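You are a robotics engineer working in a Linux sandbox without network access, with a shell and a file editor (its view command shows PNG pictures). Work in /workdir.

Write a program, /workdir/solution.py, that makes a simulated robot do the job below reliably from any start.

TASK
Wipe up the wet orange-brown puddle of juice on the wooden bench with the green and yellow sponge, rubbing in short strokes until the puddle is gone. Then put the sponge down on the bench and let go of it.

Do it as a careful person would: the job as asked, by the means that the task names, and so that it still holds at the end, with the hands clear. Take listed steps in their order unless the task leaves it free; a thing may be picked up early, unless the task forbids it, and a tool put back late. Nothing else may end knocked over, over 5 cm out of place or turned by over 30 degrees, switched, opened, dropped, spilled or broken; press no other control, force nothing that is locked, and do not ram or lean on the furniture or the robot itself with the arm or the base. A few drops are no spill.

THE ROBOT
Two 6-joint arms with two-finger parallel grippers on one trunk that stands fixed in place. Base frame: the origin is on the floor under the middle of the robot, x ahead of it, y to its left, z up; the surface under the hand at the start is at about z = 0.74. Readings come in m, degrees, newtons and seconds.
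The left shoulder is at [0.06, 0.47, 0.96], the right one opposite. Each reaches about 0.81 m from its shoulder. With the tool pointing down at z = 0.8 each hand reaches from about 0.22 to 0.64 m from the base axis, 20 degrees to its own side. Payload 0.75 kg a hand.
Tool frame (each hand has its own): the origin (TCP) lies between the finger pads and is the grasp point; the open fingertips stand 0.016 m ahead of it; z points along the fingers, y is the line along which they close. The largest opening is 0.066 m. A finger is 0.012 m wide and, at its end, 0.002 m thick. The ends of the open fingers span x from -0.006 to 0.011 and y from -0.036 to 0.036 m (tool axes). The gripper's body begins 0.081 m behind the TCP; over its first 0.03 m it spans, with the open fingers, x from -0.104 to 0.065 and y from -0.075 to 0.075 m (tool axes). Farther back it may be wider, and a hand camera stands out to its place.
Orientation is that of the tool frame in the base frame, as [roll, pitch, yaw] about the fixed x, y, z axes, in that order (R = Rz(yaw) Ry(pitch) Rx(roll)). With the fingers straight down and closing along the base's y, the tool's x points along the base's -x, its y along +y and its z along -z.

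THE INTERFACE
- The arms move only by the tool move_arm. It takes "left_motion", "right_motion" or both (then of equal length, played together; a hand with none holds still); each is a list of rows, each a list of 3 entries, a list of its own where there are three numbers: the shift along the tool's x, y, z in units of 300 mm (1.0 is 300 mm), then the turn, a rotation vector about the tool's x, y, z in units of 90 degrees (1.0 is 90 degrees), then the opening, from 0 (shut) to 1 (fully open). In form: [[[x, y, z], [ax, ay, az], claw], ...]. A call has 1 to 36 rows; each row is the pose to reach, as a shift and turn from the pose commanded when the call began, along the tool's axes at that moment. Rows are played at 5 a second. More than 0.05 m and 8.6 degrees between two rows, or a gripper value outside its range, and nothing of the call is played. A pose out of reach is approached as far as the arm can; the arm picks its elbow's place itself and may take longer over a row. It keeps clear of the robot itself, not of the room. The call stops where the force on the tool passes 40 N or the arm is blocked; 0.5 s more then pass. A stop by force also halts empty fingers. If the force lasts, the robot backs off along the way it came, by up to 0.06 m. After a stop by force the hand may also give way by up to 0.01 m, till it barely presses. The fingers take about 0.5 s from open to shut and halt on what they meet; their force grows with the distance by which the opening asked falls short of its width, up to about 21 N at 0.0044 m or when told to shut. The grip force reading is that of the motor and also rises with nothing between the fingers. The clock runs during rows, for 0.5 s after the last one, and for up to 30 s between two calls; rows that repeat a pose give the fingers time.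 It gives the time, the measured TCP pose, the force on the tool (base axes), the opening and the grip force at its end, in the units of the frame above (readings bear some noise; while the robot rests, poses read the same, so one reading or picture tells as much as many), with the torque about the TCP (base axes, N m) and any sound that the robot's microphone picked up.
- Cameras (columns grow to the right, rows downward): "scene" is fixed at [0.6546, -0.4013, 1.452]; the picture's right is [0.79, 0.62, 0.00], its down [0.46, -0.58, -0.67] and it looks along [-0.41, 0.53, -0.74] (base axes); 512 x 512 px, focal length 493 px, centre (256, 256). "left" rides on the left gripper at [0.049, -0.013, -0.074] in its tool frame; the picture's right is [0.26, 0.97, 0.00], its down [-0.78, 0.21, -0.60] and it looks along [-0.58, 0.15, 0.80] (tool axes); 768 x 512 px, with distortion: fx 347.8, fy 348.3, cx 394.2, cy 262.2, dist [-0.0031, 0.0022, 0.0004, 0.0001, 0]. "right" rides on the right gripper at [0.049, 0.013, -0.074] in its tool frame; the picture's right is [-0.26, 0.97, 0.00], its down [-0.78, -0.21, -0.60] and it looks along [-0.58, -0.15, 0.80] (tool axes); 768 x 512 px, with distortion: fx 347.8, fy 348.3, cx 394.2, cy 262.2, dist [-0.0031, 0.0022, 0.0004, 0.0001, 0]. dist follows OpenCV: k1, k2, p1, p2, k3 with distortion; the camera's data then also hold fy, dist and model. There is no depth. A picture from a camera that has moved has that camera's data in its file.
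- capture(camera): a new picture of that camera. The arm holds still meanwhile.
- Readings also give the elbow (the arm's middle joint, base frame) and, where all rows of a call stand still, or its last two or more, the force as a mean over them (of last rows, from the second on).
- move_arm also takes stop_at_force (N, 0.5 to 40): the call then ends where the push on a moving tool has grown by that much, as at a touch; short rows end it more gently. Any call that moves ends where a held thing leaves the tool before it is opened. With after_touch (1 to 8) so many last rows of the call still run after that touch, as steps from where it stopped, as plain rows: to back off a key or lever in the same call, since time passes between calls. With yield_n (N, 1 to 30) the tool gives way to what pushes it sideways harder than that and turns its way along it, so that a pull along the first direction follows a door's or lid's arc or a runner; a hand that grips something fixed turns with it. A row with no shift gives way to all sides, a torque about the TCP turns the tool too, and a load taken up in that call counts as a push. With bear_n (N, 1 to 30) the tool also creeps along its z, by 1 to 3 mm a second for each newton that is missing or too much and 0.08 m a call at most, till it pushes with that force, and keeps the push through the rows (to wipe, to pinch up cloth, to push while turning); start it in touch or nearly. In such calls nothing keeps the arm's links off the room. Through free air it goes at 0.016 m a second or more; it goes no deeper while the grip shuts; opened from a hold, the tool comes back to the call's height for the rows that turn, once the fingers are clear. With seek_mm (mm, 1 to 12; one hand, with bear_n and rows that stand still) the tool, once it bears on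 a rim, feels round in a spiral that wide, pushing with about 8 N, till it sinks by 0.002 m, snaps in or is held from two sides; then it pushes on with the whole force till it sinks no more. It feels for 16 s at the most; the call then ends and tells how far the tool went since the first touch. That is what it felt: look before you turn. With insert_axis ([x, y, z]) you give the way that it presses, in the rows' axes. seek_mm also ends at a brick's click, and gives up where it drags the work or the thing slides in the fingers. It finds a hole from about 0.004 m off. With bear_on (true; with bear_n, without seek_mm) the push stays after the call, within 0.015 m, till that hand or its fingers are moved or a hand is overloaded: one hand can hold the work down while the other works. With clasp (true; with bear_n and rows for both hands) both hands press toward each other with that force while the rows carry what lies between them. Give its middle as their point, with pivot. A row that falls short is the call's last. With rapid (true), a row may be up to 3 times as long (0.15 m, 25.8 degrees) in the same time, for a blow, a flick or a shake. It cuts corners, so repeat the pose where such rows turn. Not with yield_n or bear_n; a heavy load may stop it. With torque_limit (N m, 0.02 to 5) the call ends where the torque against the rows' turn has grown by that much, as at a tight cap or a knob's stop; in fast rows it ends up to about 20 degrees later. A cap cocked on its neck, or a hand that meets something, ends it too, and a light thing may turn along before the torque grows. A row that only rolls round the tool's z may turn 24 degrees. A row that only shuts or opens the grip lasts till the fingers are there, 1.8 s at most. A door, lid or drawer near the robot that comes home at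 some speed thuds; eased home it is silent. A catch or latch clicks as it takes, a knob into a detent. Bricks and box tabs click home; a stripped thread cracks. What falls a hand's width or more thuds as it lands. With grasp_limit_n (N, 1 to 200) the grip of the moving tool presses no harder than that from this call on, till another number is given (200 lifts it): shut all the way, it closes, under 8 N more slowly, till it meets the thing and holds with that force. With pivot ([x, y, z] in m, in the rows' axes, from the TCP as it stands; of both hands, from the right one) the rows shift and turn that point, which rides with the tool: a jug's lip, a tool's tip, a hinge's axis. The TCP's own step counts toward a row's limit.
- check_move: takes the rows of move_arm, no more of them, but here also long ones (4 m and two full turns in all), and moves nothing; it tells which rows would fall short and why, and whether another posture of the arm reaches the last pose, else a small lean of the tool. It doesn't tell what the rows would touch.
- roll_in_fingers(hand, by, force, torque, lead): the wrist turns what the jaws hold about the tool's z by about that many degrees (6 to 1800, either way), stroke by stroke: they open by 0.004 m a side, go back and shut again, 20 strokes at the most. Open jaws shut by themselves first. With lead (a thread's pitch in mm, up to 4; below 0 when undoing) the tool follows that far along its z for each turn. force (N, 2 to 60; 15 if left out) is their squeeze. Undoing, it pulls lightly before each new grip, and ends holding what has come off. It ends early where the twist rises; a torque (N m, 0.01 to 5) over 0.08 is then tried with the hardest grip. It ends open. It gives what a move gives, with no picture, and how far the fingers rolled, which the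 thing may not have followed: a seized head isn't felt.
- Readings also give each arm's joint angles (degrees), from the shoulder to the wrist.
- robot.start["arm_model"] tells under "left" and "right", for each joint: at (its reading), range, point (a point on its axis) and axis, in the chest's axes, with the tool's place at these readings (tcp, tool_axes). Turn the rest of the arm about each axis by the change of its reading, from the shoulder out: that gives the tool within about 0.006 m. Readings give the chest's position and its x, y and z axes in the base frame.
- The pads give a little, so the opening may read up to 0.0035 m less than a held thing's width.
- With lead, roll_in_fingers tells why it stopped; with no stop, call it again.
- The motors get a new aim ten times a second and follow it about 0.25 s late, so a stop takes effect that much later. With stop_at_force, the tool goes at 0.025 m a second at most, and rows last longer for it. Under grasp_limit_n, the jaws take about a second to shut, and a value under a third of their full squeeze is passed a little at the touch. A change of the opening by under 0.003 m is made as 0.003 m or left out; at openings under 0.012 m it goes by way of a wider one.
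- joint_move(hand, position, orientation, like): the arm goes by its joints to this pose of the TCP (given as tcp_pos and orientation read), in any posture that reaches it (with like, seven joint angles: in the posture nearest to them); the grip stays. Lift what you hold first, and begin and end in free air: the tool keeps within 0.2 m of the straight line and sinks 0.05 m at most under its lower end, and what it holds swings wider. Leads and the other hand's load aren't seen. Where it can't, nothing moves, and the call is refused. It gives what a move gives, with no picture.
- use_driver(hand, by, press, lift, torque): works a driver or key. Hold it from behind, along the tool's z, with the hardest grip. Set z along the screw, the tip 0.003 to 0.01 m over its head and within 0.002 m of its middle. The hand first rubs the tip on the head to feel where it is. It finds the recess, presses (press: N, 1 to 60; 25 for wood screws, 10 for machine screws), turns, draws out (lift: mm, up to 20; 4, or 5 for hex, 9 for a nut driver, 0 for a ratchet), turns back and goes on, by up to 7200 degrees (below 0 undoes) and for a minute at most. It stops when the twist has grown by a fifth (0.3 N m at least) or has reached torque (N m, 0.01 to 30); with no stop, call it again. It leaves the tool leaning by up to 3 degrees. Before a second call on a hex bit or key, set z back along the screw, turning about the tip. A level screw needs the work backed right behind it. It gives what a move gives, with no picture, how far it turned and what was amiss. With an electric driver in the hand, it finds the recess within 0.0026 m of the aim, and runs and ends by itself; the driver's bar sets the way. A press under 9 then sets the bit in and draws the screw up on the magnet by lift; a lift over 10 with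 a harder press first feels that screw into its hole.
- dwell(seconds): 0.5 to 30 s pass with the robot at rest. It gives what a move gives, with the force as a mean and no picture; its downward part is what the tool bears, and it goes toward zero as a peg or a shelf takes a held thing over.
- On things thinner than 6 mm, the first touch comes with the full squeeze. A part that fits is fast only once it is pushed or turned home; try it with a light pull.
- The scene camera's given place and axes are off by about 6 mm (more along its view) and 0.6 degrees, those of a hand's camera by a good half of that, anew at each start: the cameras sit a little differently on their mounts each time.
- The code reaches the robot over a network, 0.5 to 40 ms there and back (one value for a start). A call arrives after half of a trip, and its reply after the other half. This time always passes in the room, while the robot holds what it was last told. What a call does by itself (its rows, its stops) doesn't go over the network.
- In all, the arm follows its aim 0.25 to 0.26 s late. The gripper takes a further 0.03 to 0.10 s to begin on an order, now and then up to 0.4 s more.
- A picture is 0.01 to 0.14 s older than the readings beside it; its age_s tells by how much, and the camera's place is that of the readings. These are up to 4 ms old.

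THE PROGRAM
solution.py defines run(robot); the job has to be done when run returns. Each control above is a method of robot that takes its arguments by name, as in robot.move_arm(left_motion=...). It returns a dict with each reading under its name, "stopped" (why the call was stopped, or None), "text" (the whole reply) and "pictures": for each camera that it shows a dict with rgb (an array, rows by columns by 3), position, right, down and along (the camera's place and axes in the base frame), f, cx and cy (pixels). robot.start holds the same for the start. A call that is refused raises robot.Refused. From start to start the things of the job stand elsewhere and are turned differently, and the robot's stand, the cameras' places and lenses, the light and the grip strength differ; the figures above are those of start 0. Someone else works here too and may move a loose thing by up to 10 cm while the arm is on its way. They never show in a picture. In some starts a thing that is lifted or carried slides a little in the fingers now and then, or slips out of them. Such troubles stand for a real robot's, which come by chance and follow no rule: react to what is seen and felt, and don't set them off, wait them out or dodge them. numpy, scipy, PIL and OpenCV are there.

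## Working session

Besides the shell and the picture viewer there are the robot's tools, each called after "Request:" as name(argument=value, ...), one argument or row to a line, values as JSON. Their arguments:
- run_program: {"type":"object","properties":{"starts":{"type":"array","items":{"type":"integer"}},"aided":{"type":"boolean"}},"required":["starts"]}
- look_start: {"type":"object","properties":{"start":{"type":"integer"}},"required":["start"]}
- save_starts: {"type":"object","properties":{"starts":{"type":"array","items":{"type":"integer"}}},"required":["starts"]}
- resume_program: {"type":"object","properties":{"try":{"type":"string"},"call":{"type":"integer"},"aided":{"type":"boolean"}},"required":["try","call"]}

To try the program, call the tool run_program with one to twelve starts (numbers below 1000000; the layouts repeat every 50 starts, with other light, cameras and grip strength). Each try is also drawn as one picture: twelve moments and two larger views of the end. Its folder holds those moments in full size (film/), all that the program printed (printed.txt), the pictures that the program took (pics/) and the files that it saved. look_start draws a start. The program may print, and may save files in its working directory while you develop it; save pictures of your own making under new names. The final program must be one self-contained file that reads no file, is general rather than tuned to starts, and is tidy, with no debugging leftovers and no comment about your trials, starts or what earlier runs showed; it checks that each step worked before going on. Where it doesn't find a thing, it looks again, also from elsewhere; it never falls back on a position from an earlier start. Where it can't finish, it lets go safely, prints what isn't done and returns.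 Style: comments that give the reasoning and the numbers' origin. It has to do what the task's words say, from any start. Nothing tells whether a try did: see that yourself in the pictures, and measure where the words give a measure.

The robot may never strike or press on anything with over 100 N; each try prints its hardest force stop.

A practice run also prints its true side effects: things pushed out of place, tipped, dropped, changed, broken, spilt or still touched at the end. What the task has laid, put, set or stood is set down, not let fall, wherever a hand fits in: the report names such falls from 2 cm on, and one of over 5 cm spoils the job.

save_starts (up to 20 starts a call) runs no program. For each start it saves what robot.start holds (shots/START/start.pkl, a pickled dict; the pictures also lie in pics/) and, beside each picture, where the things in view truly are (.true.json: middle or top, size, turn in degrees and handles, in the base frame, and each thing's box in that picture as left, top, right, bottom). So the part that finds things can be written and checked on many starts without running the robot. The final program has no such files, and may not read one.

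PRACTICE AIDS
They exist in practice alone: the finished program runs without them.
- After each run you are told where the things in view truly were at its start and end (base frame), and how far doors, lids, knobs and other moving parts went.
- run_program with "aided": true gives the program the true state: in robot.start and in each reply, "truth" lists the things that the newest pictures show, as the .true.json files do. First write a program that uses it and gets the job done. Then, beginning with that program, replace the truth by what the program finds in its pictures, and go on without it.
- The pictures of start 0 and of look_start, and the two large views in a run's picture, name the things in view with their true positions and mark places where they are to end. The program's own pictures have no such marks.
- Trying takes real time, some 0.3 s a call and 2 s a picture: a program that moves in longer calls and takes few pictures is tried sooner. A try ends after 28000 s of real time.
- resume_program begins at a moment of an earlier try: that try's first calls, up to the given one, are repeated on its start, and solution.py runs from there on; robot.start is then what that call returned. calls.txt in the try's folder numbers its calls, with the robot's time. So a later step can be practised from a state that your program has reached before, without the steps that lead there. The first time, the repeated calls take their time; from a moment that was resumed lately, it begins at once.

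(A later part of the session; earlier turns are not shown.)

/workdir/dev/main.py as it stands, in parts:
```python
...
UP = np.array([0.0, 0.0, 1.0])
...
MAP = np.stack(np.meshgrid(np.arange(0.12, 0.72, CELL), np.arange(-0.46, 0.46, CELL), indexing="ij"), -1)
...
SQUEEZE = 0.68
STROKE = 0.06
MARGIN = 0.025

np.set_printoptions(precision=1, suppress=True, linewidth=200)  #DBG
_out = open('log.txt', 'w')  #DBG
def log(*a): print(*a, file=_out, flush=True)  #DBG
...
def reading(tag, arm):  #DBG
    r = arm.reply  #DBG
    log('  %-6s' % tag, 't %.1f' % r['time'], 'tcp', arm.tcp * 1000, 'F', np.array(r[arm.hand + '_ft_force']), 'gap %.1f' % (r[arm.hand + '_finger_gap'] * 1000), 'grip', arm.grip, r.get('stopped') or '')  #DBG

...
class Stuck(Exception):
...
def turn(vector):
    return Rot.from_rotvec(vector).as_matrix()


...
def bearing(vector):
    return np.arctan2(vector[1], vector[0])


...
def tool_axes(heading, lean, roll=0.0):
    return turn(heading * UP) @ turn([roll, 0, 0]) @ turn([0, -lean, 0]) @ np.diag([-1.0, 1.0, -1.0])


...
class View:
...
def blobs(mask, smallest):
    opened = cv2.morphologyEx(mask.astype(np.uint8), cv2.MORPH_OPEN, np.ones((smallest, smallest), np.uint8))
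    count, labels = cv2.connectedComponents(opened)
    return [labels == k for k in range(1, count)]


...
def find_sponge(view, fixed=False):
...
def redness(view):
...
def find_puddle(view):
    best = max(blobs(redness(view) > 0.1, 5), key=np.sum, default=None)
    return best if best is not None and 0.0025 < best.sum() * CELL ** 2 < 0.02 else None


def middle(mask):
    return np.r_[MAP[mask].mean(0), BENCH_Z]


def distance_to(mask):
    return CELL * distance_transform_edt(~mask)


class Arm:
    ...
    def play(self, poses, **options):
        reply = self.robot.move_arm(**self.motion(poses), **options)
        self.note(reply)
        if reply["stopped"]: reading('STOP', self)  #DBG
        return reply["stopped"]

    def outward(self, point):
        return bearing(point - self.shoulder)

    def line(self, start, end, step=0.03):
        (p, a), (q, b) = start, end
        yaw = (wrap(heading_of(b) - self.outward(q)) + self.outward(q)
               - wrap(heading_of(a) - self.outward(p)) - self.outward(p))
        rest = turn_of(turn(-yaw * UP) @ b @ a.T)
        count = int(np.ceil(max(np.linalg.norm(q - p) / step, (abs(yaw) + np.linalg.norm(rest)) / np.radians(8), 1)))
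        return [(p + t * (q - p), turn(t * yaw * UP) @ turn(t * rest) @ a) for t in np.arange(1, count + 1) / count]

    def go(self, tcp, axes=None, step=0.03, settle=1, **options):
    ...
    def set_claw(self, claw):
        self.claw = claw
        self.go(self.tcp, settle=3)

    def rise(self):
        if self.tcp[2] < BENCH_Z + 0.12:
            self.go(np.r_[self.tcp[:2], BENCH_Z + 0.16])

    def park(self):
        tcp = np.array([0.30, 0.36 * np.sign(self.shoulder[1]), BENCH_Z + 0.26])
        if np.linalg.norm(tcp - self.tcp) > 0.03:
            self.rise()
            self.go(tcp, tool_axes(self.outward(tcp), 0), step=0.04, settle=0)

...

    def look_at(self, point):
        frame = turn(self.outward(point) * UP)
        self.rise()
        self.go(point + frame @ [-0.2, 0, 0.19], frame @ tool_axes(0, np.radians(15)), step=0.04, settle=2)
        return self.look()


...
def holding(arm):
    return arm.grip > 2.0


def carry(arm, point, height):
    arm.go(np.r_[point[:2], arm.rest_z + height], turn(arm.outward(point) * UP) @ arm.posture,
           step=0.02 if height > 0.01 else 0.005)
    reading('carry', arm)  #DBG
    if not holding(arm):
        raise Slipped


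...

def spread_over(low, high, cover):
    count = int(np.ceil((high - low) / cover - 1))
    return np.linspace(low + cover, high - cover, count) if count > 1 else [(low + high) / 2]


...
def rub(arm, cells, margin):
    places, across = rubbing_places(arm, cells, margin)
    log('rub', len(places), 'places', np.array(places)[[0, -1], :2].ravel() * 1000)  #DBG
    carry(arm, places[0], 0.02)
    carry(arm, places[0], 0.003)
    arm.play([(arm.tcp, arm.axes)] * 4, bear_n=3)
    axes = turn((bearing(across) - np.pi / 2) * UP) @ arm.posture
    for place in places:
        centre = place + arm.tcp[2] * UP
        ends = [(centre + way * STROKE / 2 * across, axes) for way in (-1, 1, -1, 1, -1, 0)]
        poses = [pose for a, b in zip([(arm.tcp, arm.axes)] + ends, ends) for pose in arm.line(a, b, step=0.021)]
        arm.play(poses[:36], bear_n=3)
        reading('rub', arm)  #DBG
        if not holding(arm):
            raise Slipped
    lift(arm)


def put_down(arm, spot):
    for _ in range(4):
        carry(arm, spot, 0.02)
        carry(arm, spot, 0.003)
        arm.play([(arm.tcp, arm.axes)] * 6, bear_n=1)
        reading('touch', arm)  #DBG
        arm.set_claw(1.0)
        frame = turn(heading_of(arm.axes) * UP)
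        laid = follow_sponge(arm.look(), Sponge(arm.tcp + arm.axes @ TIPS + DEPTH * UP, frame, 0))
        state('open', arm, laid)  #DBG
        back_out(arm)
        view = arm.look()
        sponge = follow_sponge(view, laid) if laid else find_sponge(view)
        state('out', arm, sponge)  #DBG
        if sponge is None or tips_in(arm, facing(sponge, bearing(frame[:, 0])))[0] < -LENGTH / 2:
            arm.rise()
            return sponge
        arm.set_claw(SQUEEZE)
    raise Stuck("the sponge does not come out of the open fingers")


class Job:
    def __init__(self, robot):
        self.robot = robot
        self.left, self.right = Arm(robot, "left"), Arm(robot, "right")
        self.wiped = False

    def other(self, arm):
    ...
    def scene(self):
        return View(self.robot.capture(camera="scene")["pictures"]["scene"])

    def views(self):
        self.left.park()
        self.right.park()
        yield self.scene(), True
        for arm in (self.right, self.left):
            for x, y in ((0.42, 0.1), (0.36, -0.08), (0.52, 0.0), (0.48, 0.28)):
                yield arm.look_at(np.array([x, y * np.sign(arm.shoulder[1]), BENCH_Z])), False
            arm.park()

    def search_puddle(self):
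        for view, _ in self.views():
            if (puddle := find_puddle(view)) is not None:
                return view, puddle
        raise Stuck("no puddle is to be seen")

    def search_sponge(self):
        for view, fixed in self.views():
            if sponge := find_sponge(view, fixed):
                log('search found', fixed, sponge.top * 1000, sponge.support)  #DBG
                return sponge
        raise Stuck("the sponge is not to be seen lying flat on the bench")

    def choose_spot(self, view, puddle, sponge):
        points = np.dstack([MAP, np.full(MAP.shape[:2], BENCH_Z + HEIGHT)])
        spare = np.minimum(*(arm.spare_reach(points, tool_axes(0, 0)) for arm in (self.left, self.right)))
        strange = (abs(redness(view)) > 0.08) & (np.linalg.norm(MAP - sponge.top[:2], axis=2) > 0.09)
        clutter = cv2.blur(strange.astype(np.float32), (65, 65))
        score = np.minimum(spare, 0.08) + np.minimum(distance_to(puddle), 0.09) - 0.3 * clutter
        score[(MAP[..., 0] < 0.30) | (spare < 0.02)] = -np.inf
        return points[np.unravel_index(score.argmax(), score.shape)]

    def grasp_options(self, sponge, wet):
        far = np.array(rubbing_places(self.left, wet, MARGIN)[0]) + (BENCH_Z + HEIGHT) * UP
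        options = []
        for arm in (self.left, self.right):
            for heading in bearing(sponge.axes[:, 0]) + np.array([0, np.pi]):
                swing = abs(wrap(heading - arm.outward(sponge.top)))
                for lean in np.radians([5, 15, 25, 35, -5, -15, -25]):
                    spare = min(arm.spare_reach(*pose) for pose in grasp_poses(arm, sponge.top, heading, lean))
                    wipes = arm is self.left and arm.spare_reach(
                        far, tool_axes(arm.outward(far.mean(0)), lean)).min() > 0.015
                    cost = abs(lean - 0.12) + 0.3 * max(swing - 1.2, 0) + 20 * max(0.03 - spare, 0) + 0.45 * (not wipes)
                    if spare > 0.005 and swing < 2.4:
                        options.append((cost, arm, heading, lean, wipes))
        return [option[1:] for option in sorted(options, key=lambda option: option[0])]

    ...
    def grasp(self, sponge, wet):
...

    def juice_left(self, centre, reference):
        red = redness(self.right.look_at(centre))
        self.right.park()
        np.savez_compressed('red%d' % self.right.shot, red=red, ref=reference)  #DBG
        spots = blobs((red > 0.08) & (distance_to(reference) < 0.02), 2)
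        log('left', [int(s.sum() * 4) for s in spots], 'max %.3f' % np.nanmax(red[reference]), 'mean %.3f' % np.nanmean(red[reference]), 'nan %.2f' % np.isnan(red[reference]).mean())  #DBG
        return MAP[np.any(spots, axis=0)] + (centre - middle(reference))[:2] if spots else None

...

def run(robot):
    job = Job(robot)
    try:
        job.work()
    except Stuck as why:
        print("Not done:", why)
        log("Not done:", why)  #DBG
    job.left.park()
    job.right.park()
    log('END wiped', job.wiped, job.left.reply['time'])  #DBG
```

View /workdir/dev/a.png

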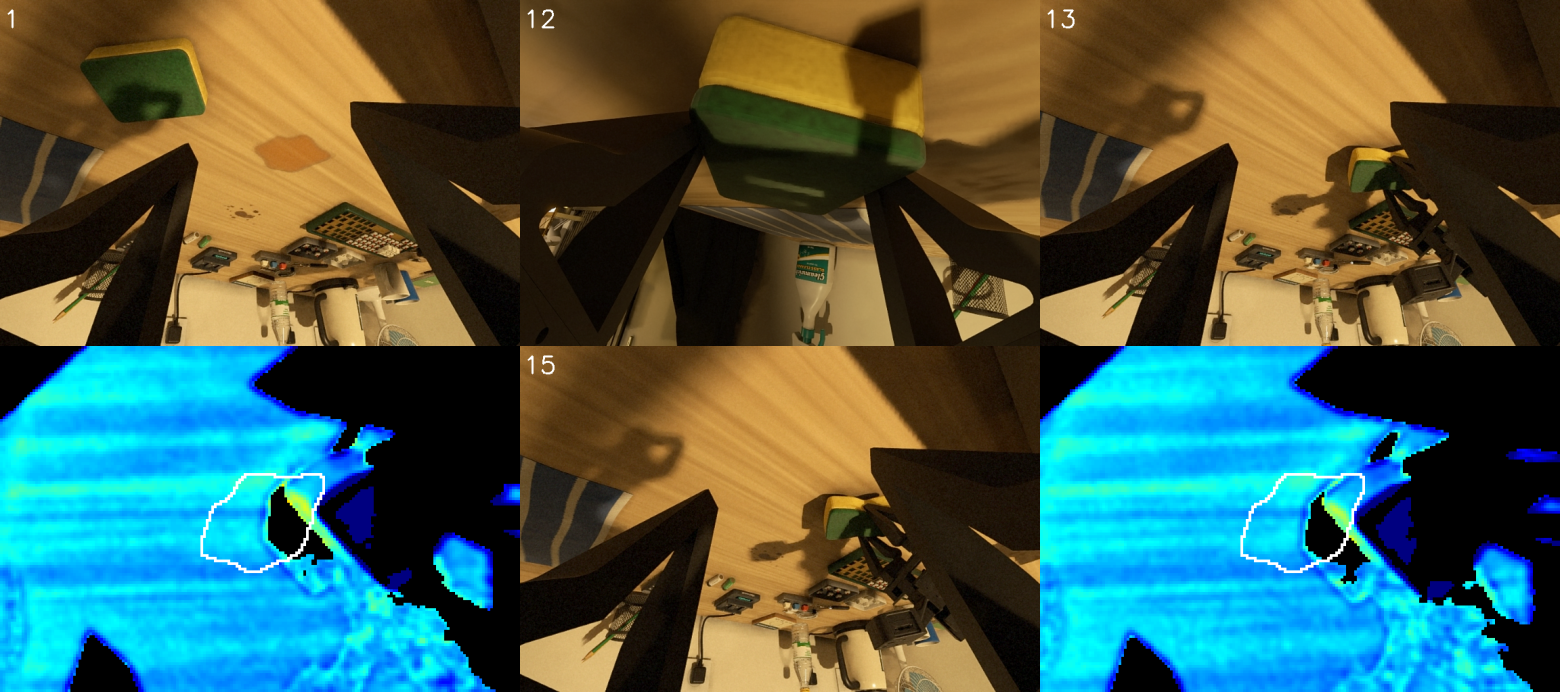

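```bash
cd /workdir; python3 - <<'E'
s=open('dev/main.py').read()
a=s.index('def carry(arm, point, height):'); b=s.index('def spread_over')
s=s[:a]+'''def check_grip(arm):
    if not holding(arm):
        raise Slipped


def bring(arm, point, height, axes, step):
    tcp = np.r_[point[:2], arm.rest_z + height]
    for _ in range(4):
        stopped = arm.go(tcp, axes, step)
        reading('carry', arm)  #DBG
        check_grip(arm)
        if not stopped and np.linalg.norm(tcp - arm.tcp) < 0.009:
            return


def carry(arm, point):
    bring(arm, arm.tcp, CARRY, None, 0.008)
    bring(arm, point, CARRY, turn(arm.outward(point) * UP) @ arm.posture, 0.02)


def touch_down(arm, force):
    bring(arm, arm.tcp, 0.003, None, 0.005)
    arm.play([(arm.tcp, arm.axes)] * 6, bear_n=force)
    reading('touch', arm)  #DBG


'''+s[b:]
s=s.replace('MARGIN = 0.025\n','MARGIN = 0.025\nCARRY = 0.015\n')
a=s.index('    carry(arm, places[0], 0.02)'); b=s.index('        arm.set_claw(1.0)\n        frame')
s=s[:a]+'''    carry(arm, places[0])
    touch_down(arm, 2)
    axes = turn((bearing(across) - np.pi / 2) * UP) @ arm.posture
    for place in places:
        for _ in range(3):
            centre = place + arm.tcp[2] * UP
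            ends = [(centre + way * STROKE / 2 * across, axes) for way in (-1, 1, -1, 1, -1, 0)]
            poses = [pose for a, b in zip([(arm.tcp, arm.axes)] + ends, ends) for pose in arm.line(a, b, step=0.021)]
            stopped = arm.play(poses[:36], bear_n=3)
            reading('rub', arm)  #DBG
            check_grip(arm)
            if not stopped:
                break


def put_down(arm, spot):
    for _ in range(4):
        touch_down(arm, 1)
'''+s[b:]
s=s.replace('''        arm.set_claw(SQUEEZE)
    raise Stuck("the sponge does''','''        arm.set_claw(SQUEEZE)
        carry(arm, spot)
    raise Stuck("the sponge does''')
s=s.replace('''        self.claw = claw
        self.go(self.tcp, settle=3)''','''        self.claw = claw
        for _ in range(3):
            if not self.go(self.tcp, settle=3):
                return''')
s=s.replace('''    def look_at(self, point):
        frame = turn(self.outward(point) * UP)
        self.rise()
        self.go(point + frame @ [-0.2, 0, 0.19], frame @ tool_axes(0, np.radians(15)), step=0.04, settle=2)''','''    def look_at(self, point):
        frame = turn(self.outward(point) * UP)
        self.rise()
        self.go(point + frame @ [-0.08, 0, 0.19], frame @ tool_axes(0, np.radians(5)), step=0.04, settle=2)''')
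s=s.replace('((0.42, 0.1), (0.36, -0.08), (0.52, 0.0), (0.48, 0.28))','((0.42, 0.1), (0.34, -0.06), (0.5, 0.04), (0.48, 0.28))')
s=s.replace("np.minimum(spare, 0.08) + np.minimum(distance_to(puddle), 0.09) - 0.3 * clutter","np.minimum(spare, 0.08) + 2 * np.minimum(distance_to(puddle), 0.1) - 0.3 * clutter")
s=s.replace("cost = abs(lean - 0.12) + 0.3","cost = 3 * (lean - 0.12) ** 2 + 0.3")
a=s.index('    def juice_left('); b=s.index('def run(robot)')
s=s[:a]+'''    def wipe(self, wet, puddle, spot):
        for _ in range(2):
            rub(self.left, wet, min(MARGIN + 0.005 * self.rounds, 0.04))
            self.rounds += 1
            carry(self.left, spot)
            rest = juice_in(self.scene(), puddle, 0.14)
            if not rest.any():
                return
            wet = MAP[rest]

    def work(self):
        view = View(self.robot.start["pictures"]["scene"])
        sponge, puddle = find_sponge(view, fixed=True), find_puddle(view)
        if puddle is None:
            view, puddle = self.search_puddle()
        sponge = sponge or self.search_sponge()
        centre, wet, spot = middle(puddle), MAP[puddle], self.choose_spot(view, puddle, sponge)
        self.right.park()
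        close_up = find_puddle(self.left.look_at(centre))
        log('puddle', centre * 1000, puddle.sum() * 4, 'ref', None if close_up is None else (middle(close_up) * 1000, int(close_up.sum() * 4)), 'spot', spot * 1000)  #DBG
        if close_up is None:
            close_up = distance_to(puddle) < 0.02
        for _ in range(8):
            arm, wipes = self.grasp(sponge, wet)
            try:
                if wipes:
                    self.wipe(wet, puddle, spot)
                else:
                    carry(arm, spot)
                sponge = put_down(arm, spot)
            except Slipped:
                log('  SLIPPED')  #DBG
                arm.rise()
                arm.set_claw(1.0)
                sponge = None
                continue
            if wipes:
                rest = juice_in(self.left.look_at(centre), close_up, 0.07)
                if not rest.any():
                    self.wiped = True
                    return
                wet = MAP[rest] + (centre - middle(close_up))[:2]
        raise Stuck("the sponge keeps slipping out of the fingers")


'''+s[b:]
s=s.replace("        self.wiped = False\n","        self.wiped, self.rounds = False, 0\n")
s=s.replace('''def middle(mask):''','''def juice_in(view, patch, level):
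    red = redness(view)
    np.savez_compressed('red%d' % Arm.shots if level < 0.1 else 'scene%d' % Arm.shots, red=red, ref=patch)  #DBG
    spots = blobs((red > level) & (distance_to(patch) < 0.012), 2)
    log('left', level, [int(s.sum() * 4) for s in spots], 'max %.3f' % np.nanmax(np.r_[0, red[distance_to(patch) < 0.012]]), 'mean %.3f' % np.nanmean(red[patch]), 'nan %.2f' % np.isnan(red[patch]).mean())  #DBG
    return np.any(spots + [np.zeros_like(patch)], axis=0)


def middle(mask):''')
open('dev/main.py','w').write(s)
E
cp dev/main.py solution.py; python3 -c "import ast;ast.parse(open('solution.py').read())"
cat > dev/sm.sh <<'E'
#!/bin/bash
# short summary of the logs of a run number
for d in $(ls -d /workdir/runs/$1_start* | sort -V); do echo "== $(basename $d) $(cat $d/printed.txt | head -c 300)"; grep -v "^  rub \|^  carry\|^  down\|^  diag\|^  mount\|^  touch\|^  hover\|^  shut\|^  open" $d/log.txt | sed 's/array//g; s/; the commanded.*//' | cut -c1-${2:-125}; done
E
chmod +x dev/sm.sh
```

```text
(no output)
```

Request:
run_program(
  starts=[0,1,2,3,5,6,17,19],
)

```text
start 0: the program ran to its end; ended at 82 s after 56 calls; force stops 0; side effects: none; picture: runs/012_start0/film.png
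truly, at the start (base frame, m): sponge middle [0.29, -0.11, 0.756]; work bench top [0.785, 0.37, 0.74], turned -90.0 degrees; right key socket middle [0.545, 0.296, 0.747], slid to -0.0 (shut 0.0, open 0.0); down key socket middle [0.544, 0.315, 0.747], slid to -0.0 (shut 0.0, open 0.0); end key socket middle [0.564, 0.297, 0.747], slid to -0.0 (shut 0.0, open 0.0); up key socket middle [0.563, 0.316, 0.747], slid to -0.0 (shut 0.0, open 0.0); page down key socket middle [0.583, 0.298, 0.747], slid to -0.0 (shut 0.0, open 0.0); page up key socket middle [0.601, 0.299, 0.747], slid to -0.0 (shut 0.0, open 0.0); enter key socket middle [0.581, 0.328, 0.747], slid to -0.0 (shut 0.0, open 0.0); backslash key socket middle [0.6, 0.322, 0.747], slid to -0.0 (shut 0.0, open 0.0); home key socket middle [0.62, 0.3, 0.747], slid to -0.0 (shut 0.0, open 0.0); close bracket key socket middle [0.599, 0.346, 0.747], slid to -0.0 (shut 0.0, open 0.0); back key socket middle [0.619, 0.328, 0.747], slid to -0.0 (shut 0.0, open 0.0); equals key socket middle [0.617, 0.356, 0.747], slid to -0.0 (shut 0.0, open 0.0); half-built keyboard middle [0.575, 0.44, 0.75], turned -87.0 degrees; red key switch middle [0.698, 0.353, 0.749], turned -85.0 degrees
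truly, at the end (base frame, m): sponge middle [0.304, -0.01, 0.756]; work bench top [0.785, 0.37, 0.74], turned -90.0 degrees; fn key socket middle [0.541, 0.371, 0.747], slid to -0.0 (shut 0.0, open 0.0); ctrl key socket middle [0.542, 0.353, 0.747], slid to -0.0 (shut 0.0, open 0.0); left key socket middle [0.543, 0.334, 0.747], slid to -0.0 (shut 0.0, open 0.0); down key socket middle [0.544, 0.315, 0.747], slid to -0.0 (shut 0.0, open 0.0); right key socket middle [0.545, 0.296, 0.747], slid to -0.0 (shut 0.0, open 0.0); slash key socket middle [0.56, 0.368, 0.747], slid to -0.0 (shut 0.0, open 0.0); dot key socket middle [0.559, 0.387, 0.747], slid to -0.0 (shut 0.0, open 0.0); shift key socket middle [0.561, 0.342, 0.747], slid to -0.0 (shut 0.0, open 0.0); up key socket middle [0.563, 0.316, 0.747], slid to -0.0 (shut 0.0, open 0.0); end key socket middle [0.564, 0.297, 0.747], slid to -0.0 (shut 0.0, open 0.0); quote key socket middle [0.579, 0.359, 0.747], slid to -0.0 (shut 0.0, open 0.0); semicolon key socket middle [0.578, 0.378, 0.747], slid to -0.0 (shut 0.0, open 0.0); enter key socket middle [0.581, 0.328, 0.747], slid to -0.0 (shut 0.0, open 0.0); page down key socket middle [0.583, 0.298, 0.747], slid to -0.0 (shut 0.0, open 0.0)
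truly, parts that move: right key socket slides from 0 (shut) to 0 (open) mm: -0 at the start, -0 to -0 on the way, -0 at the end; down key socket slides from 0 (shut) to 0 (open) mm: -0 at the start, -0 to -0 on the way, -0 at the end; end key socket slides from 0 (shut) to 0 (open) mm: -0 at the start, -0 to -0 on the way, -0 at the end; up key socket slides from 0 (shut) to 0 (open) mm: -0 at the start, -0 to -0 on the way, -0 at the end; page down key socket slides from 0 (shut) to 0 (open) mm: -0 at the start, -0 to -0 on the way, -0 at the end; page up key socket slides from 0 (shut) to 0 (open) mm: -0 at the start, -0 to -0 on the way, -0 at the end; enter key socket slides from 0 (shut) to 0 (open) mm: -0 at the start, -0 to -0 on the way, -0 at the end; backslash key socket slides from 0 (shut) to 0 (open) mm: -0 at the start, -0 to -0 on the way, -0 at the end

start 1: the program ran to its end; ended at 126 s after 102 calls; force stops 0; side effects: none; picture: runs/012_start1/film.png
truly, at the start (base frame, m): sponge middle [0.411, -0.033, 0.756]; work bench top [0.685, 0.42, 0.74], turned -90.0 degrees; right key socket middle [0.445, 0.346, 0.747], slid to -0.0 (shut 0.0, open 0.0); down key socket middle [0.444, 0.365, 0.747], slid to -0.0 (shut 0.0, open 0.0); end key socket middle [0.464, 0.347, 0.747], slid to -0.0 (shut 0.0, open 0.0); up key socket middle [0.463, 0.366, 0.747], slid to -0.0 (shut 0.0, open 0.0); left key socket middle [0.443, 0.384, 0.747], slid to -0.0 (shut 0.0, open 0.0); page down key socket middle [0.483, 0.348, 0.747], slid to -0.0 (shut 0.0, open 0.0); ctrl key socket middle [0.442, 0.403, 0.747], slid to -0.0 (shut 0.0, open 0.0); shift key socket middle [0.461, 0.392, 0.747], slid to -0.0 (shut 0.0, open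 0.0); page up key socket middle [0.502, 0.349, 0.747], slid to -0.0 (shut 0.0, open 0.0); enter key socket middle [0.481, 0.378, 0.747], slid to -0.0 (shut 0.0, open 0.0); backslash key socket middle [0.5, 0.372, 0.747], slid to -0.0 (shut 0.0, open 0.0); fn key socket middle [0.441, 0.422, 0.747], slid to -0.0 (shut 0.0, open 0.0); home key socket middle [0.52, 0.35, 0.747], slid to -0.0 (shut 0.0, open 0.0); slash key socket middle [0.46, 0.418, 0.747], slid to -0.0 (shut 0.0, open 0.0)
truly, at the end (base frame, m): sponge middle [0.301, 0.008, 0.756]; work bench top [0.685, 0.42, 0.74], turned -90.0 degrees; down key socket middle [0.444, 0.365, 0.747], slid to -0.0 (shut 0.0, open 0.0); left key socket middle [0.443, 0.384, 0.747], slid to -0.0 (shut 0.0, open 0.0); right key socket middle [0.445, 0.346, 0.747], slid to -0.0 (shut 0.0, open 0.0); ctrl key socket middle [0.442, 0.403, 0.747], slid to -0.0 (shut 0.0, open 0.0); fn key socket middle [0.441, 0.422, 0.747], slid to -0.0 (shut 0.0, open 0.0); up key socket middle [0.463, 0.366, 0.747], slid to -0.0 (shut 0.0, open 0.0); shift key socket middle [0.461, 0.392, 0.747], slid to -0.0 (shut 0.0, open 0.0); end key socket middle [0.464, 0.347, 0.747], slid to -0.0 (shut 0.0, open 0.0); slash key socket middle [0.46, 0.418, 0.747], slid to -0.0 (shut 0.0, open 0.0); enter key socket middle [0.481, 0.378, 0.747], slid to -0.0 (shut 0.0, open 0.0); page down key socket middle [0.483, 0.348, 0.747], slid to -0.0 (shut 0.0, open 0.0); quote key socket middle [0.479, 0.409, 0.747], slid to -0.0 (shut 0.0, open 0.0); semicolon key socket middle [0.478, 0.428, 0.747], slid to -0.0 (shut 0.0, open 0.0); backslash key socket middle [0.5, 0.372, 0.747], slid to -0.0 (shut 0.0, open 0.0)
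truly, parts that move: right key socket slides from 0 (shut) to 0 (open) mm: -0 at the start, -0 to -0 on the way, -0 at the end; down key socket slides from 0 (shut) to 0 (open) mm: -0 at the start, -0 to -0 on the way, -0 at the end; end key socket slides from 0 (shut) to 0 (open) mm: -0 at the start, -0 to -0 on the way, -0 at the end; up key socket slides from 0 (shut) to 0 (open) mm: -0 at the start, -0 to -0 on the way, -0 at the end; left key socket slides from 0 (shut) to 0 (open) mm: -0 at the start, -0 to -0 on the way, -0 at the end; page down key socket slides from 0 (shut) to 0 (open) mm: -0 at the start, -0 to -0 on the way, -0 at the end; ctrl key socket slides from 0 (shut) to 0 (open) mm: -0 at the start, -0 to -0 on the way, -0 at the end; shift key socket slides from 0 (shut) to 0 (open) mm: -0 at the start, -0 to -0 on the way, -0 at the end

start 2: the program ran to its end; ended at 78 s after 53 calls; force stops 0; side effects: none; picture: runs/012_start2/film.png
truly, at the start (base frame, m): sponge middle [0.36, -0.11, 0.756]; work bench top [0.735, 0.42, 0.74], turned -90.0 degrees; end key socket middle [0.514, 0.347, 0.747], slid to -0.0 (shut 0.0, open 0.0); page down key socket middle [0.533, 0.348, 0.747], slid to -0.0 (shut 0.0, open 0.0); page up key socket middle [0.552, 0.349, 0.747], slid to -0.0 (shut 0.0, open 0.0); home key socket middle [0.57, 0.35, 0.747], slid to -0.0 (shut 0.0, open 0.0); back key socket middle [0.569, 0.378, 0.747], slid to -0.0 (shut 0.0, open 0.0); alt key socket middle [0.49, 0.44, 0.747], slid to -0.0 (shut 0.0, open 0.0); half-built keyboard middle [0.525, 0.49, 0.75], turned -87.0 degrees; red key switch middle [0.648, 0.403, 0.749], turned -85.0 degrees
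truly, at the end (base frame, m): sponge middle [0.3, -0.014, 0.756]; work bench top [0.735, 0.42, 0.74], turned -90.0 degrees; down key socket middle [0.494, 0.365, 0.747], slid to -0.0 (shut 0.0, open 0.0); left key socket middle [0.493, 0.384, 0.747], slid to -0.0 (shut 0.0, open 0.0); right key socket middle [0.495, 0.346, 0.747], slid to -0.0 (shut 0.0, open 0.0); ctrl key socket middle [0.492, 0.403, 0.747], slid to -0.0 (shut 0.0, open 0.0); up key socket middle [0.513, 0.366, 0.747], slid to -0.0 (shut 0.0, open 0.0); end key socket middle [0.514, 0.347, 0.747], slid to -0.0 (shut 0.0, open 0.0); shift key socket middle [0.511, 0.392, 0.747], slid to -0.0 (shut 0.0, open 0.0); enter key socket middle [0.531, 0.378, 0.747], slid to -0.0 (shut 0.0, open 0.0); page down key socket middle [0.533, 0.348, 0.747], slid to -0.0 (shut 0.0, open 0.0); quote key socket middle [0.529, 0.409, 0.747], slid to -0.0 (shut 0.0, open 0.0); backslash key socket middle [0.55, 0.372, 0.747], slid to -0.0 (shut 0.0, open 0.0); page up key socket middle [0.552, 0.349, 0.747], slid to -0.0 (shut 0.0, open 0.0); close bracket key socket middle [0.549, 0.396, 0.747], slid to -0.0 (shut 0.0, open 0.0); open bracket key socket middle [0.548, 0.415, 0.747], slid to -0.0 (shut 0.0, open 0.0)
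truly, parts that move: end key socket slides from 0 (shut) to 0 (open) mm: -0 at the start, -0 to -0 on the way, -0 at the end; page down key socket slides from 0 (shut) to 0 (open) mm: -0 at the start, -0 to -0 on the way, -0 at the end; page up key socket slides from 0 (shut) to 0 (open) mm: -0 at the start, -0 to -0 on the way, -0 at the end; home key socket slides from 0 (shut) to 0 (open) mm: -0 at the start, -0 to -0 on the way, -0 at the end; back key socket slides from 0 (shut) to 0 (open) mm: -0 at the start, -0 to -0 on the way, -0 at the end; alt key socket slides from 0 (shut) to 0 (open) mm: -0 at the start, -0 to -0 on the way, -0 at the end; switch stem slides from 0 (shut) to 3 (open) mm: -0 at the start, -0 to -0 on the way, -0 at the end; right key socket slides from 0 (shut) to 0 (open) mm: -0 at the start, -0 to -0 on the way, -0 at the end

start 3: the program ran to its end; ended at 123 s after 104 calls; force stops 0; side effects: none; picture: runs/012_start3/film.png
truly, at the start (base frame, m): sponge middle [0.465, -0.123, 0.756]; work bench top [0.685, 0.37, 0.74], turned -90.0 degrees; right key socket middle [0.445, 0.296, 0.747], slid to -0.0 (shut 0.0, open 0.0); end key socket middle [0.464, 0.297, 0.747], slid to -0.0 (shut 0.0, open 0.0); page down key socket middle [0.483, 0.298, 0.747], slid to -0.0 (shut 0.0, open 0.0); page up key socket middle [0.501, 0.299, 0.747], slid to -0.0 (shut 0.0, open 0.0); left key socket middle [0.443, 0.334, 0.747], slid to -0.0 (shut 0.0, open 0.0); home key socket middle [0.52, 0.3, 0.747], slid to -0.0 (shut 0.0, open 0.0); backslash key socket middle [0.5, 0.322, 0.747], slid to -0.0 (shut 0.0, open 0.0); ctrl key socket middle [0.442, 0.353, 0.747], slid to -0.0 (shut 0.0, open 0.0);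 back key socket middle [0.519, 0.328, 0.747], slid to -0.0 (shut 0.0, open 0.0); fn key socket middle [0.441, 0.372, 0.747], slid to -0.0 (shut 0.0, open 0.0); alt key socket middle [0.44, 0.39, 0.747], slid to -0.0 (shut 0.0, open 0.0); comma key socket middle [0.458, 0.406, 0.747], slid to -0.0 (shut 0.0, open 0.0); switch stem middle [0.457, 0.425, 0.761], slid to -0.0 (shut 0.0, open 0.003); switch stem middle [0.456, 0.444, 0.761], slid to -0.0 (shut 0.0, open 0.003)
truly, at the end (base frame, m): sponge middle [0.316, 0.007, 0.756]; work bench top [0.685, 0.37, 0.74], turned -90.0 degrees; ctrl key socket middle [0.442, 0.353, 0.747], slid to -0.0 (shut 0.0, open 0.0); left key socket middle [0.443, 0.334, 0.747], slid to -0.0 (shut 0.0, open 0.0); down key socket middle [0.444, 0.315, 0.747], slid to -0.0 (shut 0.0, open 0.0); right key socket middle [0.445, 0.296, 0.747], slid to -0.0 (shut 0.0, open 0.0); shift key socket middle [0.461, 0.342, 0.747], slid to -0.0 (shut 0.0, open 0.0); up key socket middle [0.463, 0.316, 0.747], slid to -0.0 (shut 0.0, open 0.0); end key socket middle [0.464, 0.297, 0.747], slid to -0.0 (shut 0.0, open 0.0); enter key socket middle [0.481, 0.328, 0.747], slid to -0.0 (shut 0.0, open 0.0); page down key socket middle [0.483, 0.298, 0.747], slid to -0.0 (shut 0.0, open 0.0); half-built keyboard middle [0.475, 0.44, 0.75], turned -87.0 degrees; close bracket key socket middle [0.499, 0.346, 0.747], slid to -0.0 (shut 0.0, open 0.0); letter keycap middle [0.471, 0.511, 0.768], turned -90.0 degrees; backslash key socket middle [0.5, 0.322, 0.747], slid to -0.0 (shut 0.0, open 0.0); page up key socket middle [0.501, 0.299, 0.747], slid to -0.0 (shut 0.0, open 0.0)
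truly, parts that move: right key socket slides from 0 (shut) to 0 (open) mm: -0 at the start, -0 to -0 on the way, -0 at the end; end key socket slides from 0 (shut) to 0 (open) mm: -0 at the start, -0 to -0 on the way, -0 at the end; page down key socket slides from 0 (shut) to 0 (open) mm: -0 at the start, -0 to -0 on the way, -0 at the end; page up key socket slides from 0 (shut) to 0 (open) mm: -0 at the start, -0 to -0 on the way, -0 at the end; left key socket slides from 0 (shut) to 0 (open) mm: -0 at the start, -0 to -0 on the way, -0 at the end; home key socket slides from 0 (shut) to 0 (open) mm: -0 at the start, -0 to -0 on the way, -0 at the end; backslash key socket slides from 0 (shut) to 0 (open) mm: -0 at the start, -0 to -0 on the way, -0 at the end; ctrl key socket slides from 0 (shut) to 0 (open) mm: -0 at the start, -0 to -0 on the way, -0 at the end

start 5: the program ran to its end; ended at 116 s after 94 calls; force stops 0; side effects: none; picture: runs/012_start5/film.png
truly, at the start (base frame, m): sponge middle [0.255, -0.163, 0.756]; work bench top [0.685, 0.37, 0.74], turned -90.0 degrees; right key socket middle [0.445, 0.296, 0.747], slid to -0.0 (shut 0.0, open 0.0); end key socket middle [0.464, 0.297, 0.747], slid to -0.0 (shut 0.0, open 0.0); page down key socket middle [0.483, 0.298, 0.747], slid to -0.0 (shut 0.0, open 0.0); page up key socket middle [0.501, 0.299, 0.747], slid to -0.0 (shut 0.0, open 0.0); home key socket middle [0.52, 0.3, 0.747], slid to -0.0 (shut 0.0, open 0.0); backslash key socket middle [0.5, 0.322, 0.747], slid to -0.0 (shut 0.0, open 0.0); fn key socket middle [0.441, 0.372, 0.747], slid to -0.0 (shut 0.0, open 0.0); back key socket middle [0.519, 0.328, 0.747], slid to -0.0 (shut 0.0, open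 0.0); alt key socket middle [0.44, 0.39, 0.747], slid to -0.0 (shut 0.0, open 0.0); dish cloth middle [0.711, -0.261, 0.741], its own corners [[0.556, -0.102, 0.741], [0.553, -0.405, 0.742], [0.857, -0.413, 0.741], [0.859, -0.111, 0.743]], 100% lying open; red key switch middle [0.598, 0.353, 0.749], turned -85.0 degrees; channel down button middle [0.735, 0.02, 0.757], slid to -0.0 (shut 0.0, open 0.002); half-built keyboard middle [0.475, 0.44, 0.75], turned -87.0 degrees; volume down button middle [0.738, 0.042, 0.757], slid to -0.0 (shut 0.0, open 0.002)
truly, at the end (base frame, m): sponge middle [0.305, 0.003, 0.756]; work bench top [0.685, 0.37, 0.74], turned -90.0 degrees; fn key socket middle [0.441, 0.372, 0.747], slid to -0.0 (shut 0.0, open 0.0); ctrl key socket middle [0.442, 0.353, 0.747], slid to -0.0 (shut 0.0, open 0.0); left key socket middle [0.443, 0.334, 0.747], slid to -0.0 (shut 0.0, open 0.0); down key socket middle [0.444, 0.315, 0.747], slid to -0.0 (shut 0.0, open 0.0); slash key socket middle [0.46, 0.368, 0.747], slid to -0.0 (shut 0.0, open 0.0); right key socket middle [0.445, 0.296, 0.747], slid to -0.0 (shut 0.0, open 0.0); shift key socket middle [0.461, 0.342, 0.747], slid to -0.0 (shut 0.0, open 0.0); up key socket middle [0.463, 0.316, 0.747], slid to -0.0 (shut 0.0, open 0.0); end key socket middle [0.464, 0.297, 0.747], slid to -0.0 (shut 0.0, open 0.0); semicolon key socket middle [0.478, 0.378, 0.747], slid to -0.0 (shut 0.0, open 0.0); quote key socket middle [0.479, 0.359, 0.747], slid to -0.0 (shut 0.0, open 0.0); enter key socket middle [0.481, 0.328, 0.747], slid to -0.0 (shut 0.0, open 0.0); page down key socket middle [0.483, 0.298, 0.747], slid to -0.0 (shut 0.0, open 0.0); half-built keyboard middle [0.475, 0.44, 0.75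], turned -87.0 degrees
truly, parts that move: right key socket slides from 0 (shut) to 0 (open) mm: -0 at the start, -0 to -0 on the way, -0 at the end; end key socket slides from 0 (shut) to 0 (open) mm: -0 at the start, -0 to -0 on the way, -0 at the end; page down key socket slides from 0 (shut) to 0 (open) mm: -0 at the start, -0 to -0 on the way, -0 at the end; page up key socket slides from 0 (shut) to 0 (open) mm: -0 at the start, -0 to -0 on the way, -0 at the end; home key socket slides from 0 (shut) to 0 (open) mm: -0 at the start, -0 to -0 on the way, -0 at the end; backslash key socket slides from 0 (shut) to 0 (open) mm: -0 at the start, -0 to -0 on the way, -0 at the end; fn key socket slides from 0 (shut) to 0 (open) mm: -0 at the start, -0 to -0 on the way, -0 at the end; back key socket slides from 0 (shut) to 0 (open) mm: -0 at the start, -0 to -0 on the way, -0 at the end

start 6: the program ran to its end; ended at 78 s after 57 calls; force stops 0; side effects: none; picture: runs/012_start6/film.png
truly, at the start (base frame, m): sponge middle [0.497, -0.009, 0.756]; work bench top [0.735, 0.37, 0.74], turned -90.0 degrees; right key socket middle [0.495, 0.296, 0.747], slid to -0.0 (shut 0.0, open 0.0); down key socket middle [0.494, 0.315, 0.747], slid to -0.0 (shut 0.0, open 0.0); left key socket middle [0.493, 0.334, 0.747], slid to -0.0 (shut 0.0, open 0.0); ctrl key socket middle [0.492, 0.353, 0.747], slid to -0.0 (shut 0.0, open 0.0); end key socket middle [0.514, 0.297, 0.747], slid to -0.0 (shut 0.0, open 0.0); up key socket middle [0.513, 0.316, 0.747], slid to -0.0 (shut 0.0, open 0.0); fn key socket middle [0.491, 0.372, 0.747], slid to -0.0 (shut 0.0, open 0.0); shift key socket middle [0.511, 0.342, 0.747], slid to -0.0 (shut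 0.0, open 0.0); alt key socket middle [0.49, 0.39, 0.747], slid to -0.0 (shut 0.0, open 0.0); slash key socket middle [0.51, 0.368, 0.747], slid to -0.0 (shut 0.0, open 0.0); page down key socket middle [0.533, 0.298, 0.747], slid to -0.0 (shut 0.0, open 0.0); enter key socket middle [0.531, 0.328, 0.747], slid to -0.0 (shut 0.0, open 0.0); dot key socket middle [0.509, 0.387, 0.747], slid to -0.0 (shut 0.0, open 0.0); quote key socket middle [0.529, 0.359, 0.747], slid to -0.0 (shut 0.0, open 0.0)
truly, at the end (base frame, m): sponge middle [0.306, -0.011, 0.756]; work bench top [0.735, 0.37, 0.74], turned -90.0 degrees; fn key socket middle [0.491, 0.372, 0.747], slid to -0.0 (shut 0.0, open 0.0); ctrl key socket middle [0.492, 0.353, 0.747], slid to -0.0 (shut 0.0, open 0.0); left key socket middle [0.493, 0.334, 0.747], slid to -0.0 (shut 0.0, open 0.0); down key socket middle [0.494, 0.315, 0.747], slid to -0.0 (shut 0.0, open 0.0); right key socket middle [0.495, 0.296, 0.747], slid to -0.0 (shut 0.0, open 0.0); slash key socket middle [0.51, 0.368, 0.747], slid to -0.0 (shut 0.0, open 0.0); shift key socket middle [0.511, 0.342, 0.747], slid to -0.0 (shut 0.0, open 0.0); up key socket middle [0.513, 0.316, 0.747], slid to -0.0 (shut 0.0, open 0.0); end key socket middle [0.514, 0.297, 0.747], slid to -0.0 (shut 0.0, open 0.0); quote key socket middle [0.529, 0.359, 0.747], slid to -0.0 (shut 0.0, open 0.0); semicolon key socket middle [0.528, 0.378, 0.747], slid to -0.0 (shut 0.0, open 0.0); enter key socket middle [0.531, 0.328, 0.747], slid to -0.0 (shut 0.0, open 0.0); page down key socket middle [0.533, 0.298, 0.747], slid to -0.0 (shut 0.0, open 0.0); half-built keyboard middle [0.525, 0.44, 0.75], turned -87.0 degrees
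truly, parts that move: right key socket slides from 0 (shut) to 0 (open) mm: -0 at the start, -0 to -0 on the way, -0 at the end; down key socket slides from 0 (shut) to 0 (open) mm: -0 at the start, -0 to -0 on the way, -0 at the end; left key socket slides from 0 (shut) to 0 (open) mm: -0 at the start, -0 to -0 on the way, -0 at the end; ctrl key socket slides from 0 (shut) to 0 (open) mm: -0 at the start, -0 to -0 on the way, -0 at the end; end key socket slides from 0 (shut) to 0 (open) mm: -0 at the start, -0 to -0 on the way, -0 at the end; up key socket slides from 0 (shut) to 0 (open) mm: -0 at the start, -0 to -0 on the way, -0 at the end; fn key socket slides from 0 (shut) to 0 (open) mm: -0 at the start, -0 to -0 on the way, -0 at the end; shift key socket slides from 0 (shut) to 0 (open) mm: -0 at the start, -0 to -0 on the way, -0 at the end

start 17: the program ran to its end; ended at 118 s after 89 calls; force stops 0; side effects: none; picture: runs/012_start17/film.png
truly, at the start (base frame, m): sponge middle [0.467, -0.102, 0.756]; work bench top [0.685, 0.37, 0.74], turned -90.0 degrees; right key socket middle [0.445, 0.296, 0.747], slid to -0.0 (shut 0.0, open 0.0); down key socket middle [0.444, 0.315, 0.747], slid to -0.0 (shut 0.0, open 0.0); end key socket middle [0.463, 0.297, 0.747], slid to -0.0 (shut 0.0, open 0.0); left key socket middle [0.443, 0.334, 0.747], slid to -0.0 (shut 0.0, open 0.0); up key socket middle [0.462, 0.316, 0.747], slid to -0.0 (shut 0.0, open 0.0); page down key socket middle [0.482, 0.298, 0.747], slid to -0.0 (shut 0.0, open 0.0); ctrl key socket middle [0.442, 0.353, 0.747], slid to -0.0 (shut 0.0, open 0.0); shift key socket middle [0.461, 0.342, 0.747], slid to -0.0 (shut 0.0, open 0.0); page up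 key socket middle [0.501, 0.299, 0.747], slid to -0.0 (shut 0.0, open 0.0); enter key socket middle [0.481, 0.329, 0.747], slid to -0.0 (shut 0.0, open 0.0); fn key socket middle [0.441, 0.372, 0.747], slid to -0.0 (shut 0.0, open 0.0); backslash key socket middle [0.5, 0.322, 0.747], slid to -0.0 (shut 0.0, open 0.0); home key socket middle [0.52, 0.3, 0.747], slid to -0.0 (shut 0.0, open 0.0); alt key socket middle [0.44, 0.391, 0.747], slid to -0.0 (shut 0.0, open 0.0)
truly, at the end (base frame, m): sponge middle [0.303, -0.011, 0.756]; work bench top [0.685, 0.37, 0.74], turned -90.0 degrees; left key socket middle [0.443, 0.334, 0.747], slid to -0.0 (shut 0.0, open 0.0); down key socket middle [0.444, 0.315, 0.747], slid to -0.0 (shut 0.0, open 0.0); right key socket middle [0.445, 0.296, 0.747], slid to -0.0 (shut 0.0, open 0.0); shift key socket middle [0.461, 0.342, 0.747], slid to -0.0 (shut 0.0, open 0.0); up key socket middle [0.462, 0.316, 0.747], slid to -0.0 (shut 0.0, open 0.0); end key socket middle [0.463, 0.297, 0.747], slid to -0.0 (shut 0.0, open 0.0); enter key socket middle [0.481, 0.329, 0.747], slid to -0.0 (shut 0.0, open 0.0); page down key socket middle [0.482, 0.298, 0.747], slid to -0.0 (shut 0.0, open 0.0); half-built keyboard middle [0.475, 0.44, 0.75], turned -87.0 degrees; close bracket key socket middle [0.499, 0.346, 0.747], slid to -0.0 (shut 0.0, open 0.0); backslash key socket middle [0.5, 0.322, 0.747], slid to -0.0 (shut 0.0, open 0.0); page up key socket middle [0.501, 0.299, 0.747], slid to -0.0 (shut 0.0, open 0.0); equals key socket middle [0.517, 0.357, 0.747], slid to -0.0 (shut 0.0, open 0.0); back key socket middle [0.519, 0.328, 0.747], slid to -0.0 (shut 0.0, open 0.0)
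truly, parts that move: right key socket slides from 0 (shut) to 0 (open) mm: -0 at the start, -0 to -0 on the way, -0 at the end; down key socket slides from 0 (shut) to 0 (open) mm: -0 at the start, -0 to -0 on the way, -0 at the end; end key socket slides from 0 (shut) to 0 (open) mm: -0 at the start, -0 to -0 on the way, -0 at the end; left key socket slides from 0 (shut) to 0 (open) mm: -0 at the start, -0 to -0 on the way, -0 at the end; up key socket slides from 0 (shut) to 0 (open) mm: -0 at the start, -0 to -0 on the way, -0 at the end; page down key socket slides from 0 (shut) to 0 (open) mm: -0 at the start, -0 to -0 on the way, -0 at the end; ctrl key socket slides from 0 (shut) to 0 (open) mm: -0 at the start, -0 to -0 on the way, -0 at the end; shift key socket slides from 0 (shut) to 0 (open) mm: -0 at the start, -0 to -0 on the way, -0 at the end

start 19: the program ran to its end; ended at 77 s after 55 calls; force stops 0; side effects: none; picture: runs/012_start19/film.png
truly, at the start (base frame, m): sponge middle [0.266, 0.069, 0.756]; work bench top [0.735, 0.42, 0.74], turned -90.0 degrees; ctrl key socket middle [0.492, 0.403, 0.747], slid to -0.0 (shut 0.0, open 0.0); fn key socket middle [0.491, 0.422, 0.747], slid to -0.0 (shut 0.0, open 0.0); left key socket middle [0.493, 0.384, 0.747], slid to -0.0 (shut 0.0, open 0.0); alt key socket middle [0.49, 0.44, 0.747], slid to -0.0 (shut 0.0, open 0.0); down key socket middle [0.494, 0.365, 0.747], slid to -0.0 (shut 0.0, open 0.0); slash key socket middle [0.51, 0.418, 0.747], slid to -0.0 (shut 0.0, open 0.0); shift key socket middle [0.511, 0.392, 0.747], slid to -0.0 (shut 0.0, open 0.0); right key socket middle [0.495, 0.346, 0.747], slid to -0.0 (shut 0.0, open 0.0); dot key socket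 middle [0.509, 0.437, 0.747], slid to -0.0 (shut 0.0, open 0.0); up key socket middle [0.513, 0.366, 0.747], slid to -0.0 (shut 0.0, open 0.0); comma key socket middle [0.508, 0.456, 0.747], slid to -0.0 (shut 0.0, open 0.0); quote key socket middle [0.529, 0.409, 0.747], slid to -0.0 (shut 0.0, open 0.0); end key socket middle [0.514, 0.347, 0.747], slid to -0.0 (shut 0.0, open 0.0); semicolon key socket middle [0.528, 0.428, 0.747], slid to -0.0 (shut 0.0, open 0.0)
truly, at the end (base frame, m): sponge middle [0.308, 0.009, 0.756]; work bench top [0.735, 0.42, 0.74], turned -90.0 degrees; down key socket middle [0.494, 0.365, 0.747], slid to -0.0 (shut 0.0, open 0.0); left key socket middle [0.493, 0.384, 0.747], slid to -0.0 (shut 0.0, open 0.0); right key socket middle [0.495, 0.346, 0.747], slid to -0.0 (shut 0.0, open 0.0); ctrl key socket middle [0.492, 0.403, 0.747], slid to -0.0 (shut 0.0, open 0.0); fn key socket middle [0.491, 0.422, 0.747], slid to -0.0 (shut 0.0, open 0.0); alt key socket middle [0.49, 0.44, 0.747], slid to -0.0 (shut 0.0, open 0.0); up key socket middle [0.513, 0.366, 0.747], slid to -0.0 (shut 0.0, open 0.0); shift key socket middle [0.511, 0.392, 0.747], slid to -0.0 (shut 0.0, open 0.0); end key socket middle [0.514, 0.347, 0.747], slid to -0.0 (shut 0.0, open 0.0); slash key socket middle [0.51, 0.418, 0.747], slid to -0.0 (shut 0.0, open 0.0); dot key socket middle [0.509, 0.437, 0.747], slid to -0.0 (shut 0.0, open 0.0); comma key socket middle [0.508, 0.456, 0.747], slid to -0.0 (shut 0.0, open 0.0); enter key socket middle [0.531, 0.378, 0.747], slid to -0.0 (shut 0.0, open 0.0); page down key socket middle [0.533, 0.348, 0.747], slid to -0.0 (shut 0.0, open 0.0)
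truly, parts that move: ctrl key socket slides from 0 (shut) to 0 (open) mm: -0 at the start, -0 to -0 on the way, -0 at the end; fn key socket slides from 0 (shut) to 0 (open) mm: -0 at the start, -0 to -0 on the way, -0 at the end; left key socket slides from 0 (shut) to 0 (open) mm: -0 at the start, -0 to -0 on the way, -0 at the end; alt key socket slides from 0 (shut) to 0 (open) mm: -0 at the start, -0 to -0 on the way, -0 at the end; down key socket slides from 0 (shut) to 0 (open) mm: -0 at the start, -0 to -0 on the way, -0 at the end; slash key socket slides from 0 (shut) to 0 (open) mm: -0 at the start, -0 to -0 on the way, -0 at the end; shift key socket slides from 0 (shut) to 0 (open) mm: -0 at the start, -0 to -0 on the way, -0 at the end; right key socket slides from 0 (shut) to 0 (open) mm: -0 at the start, -0 to -0 on the way, -0 at the end
```

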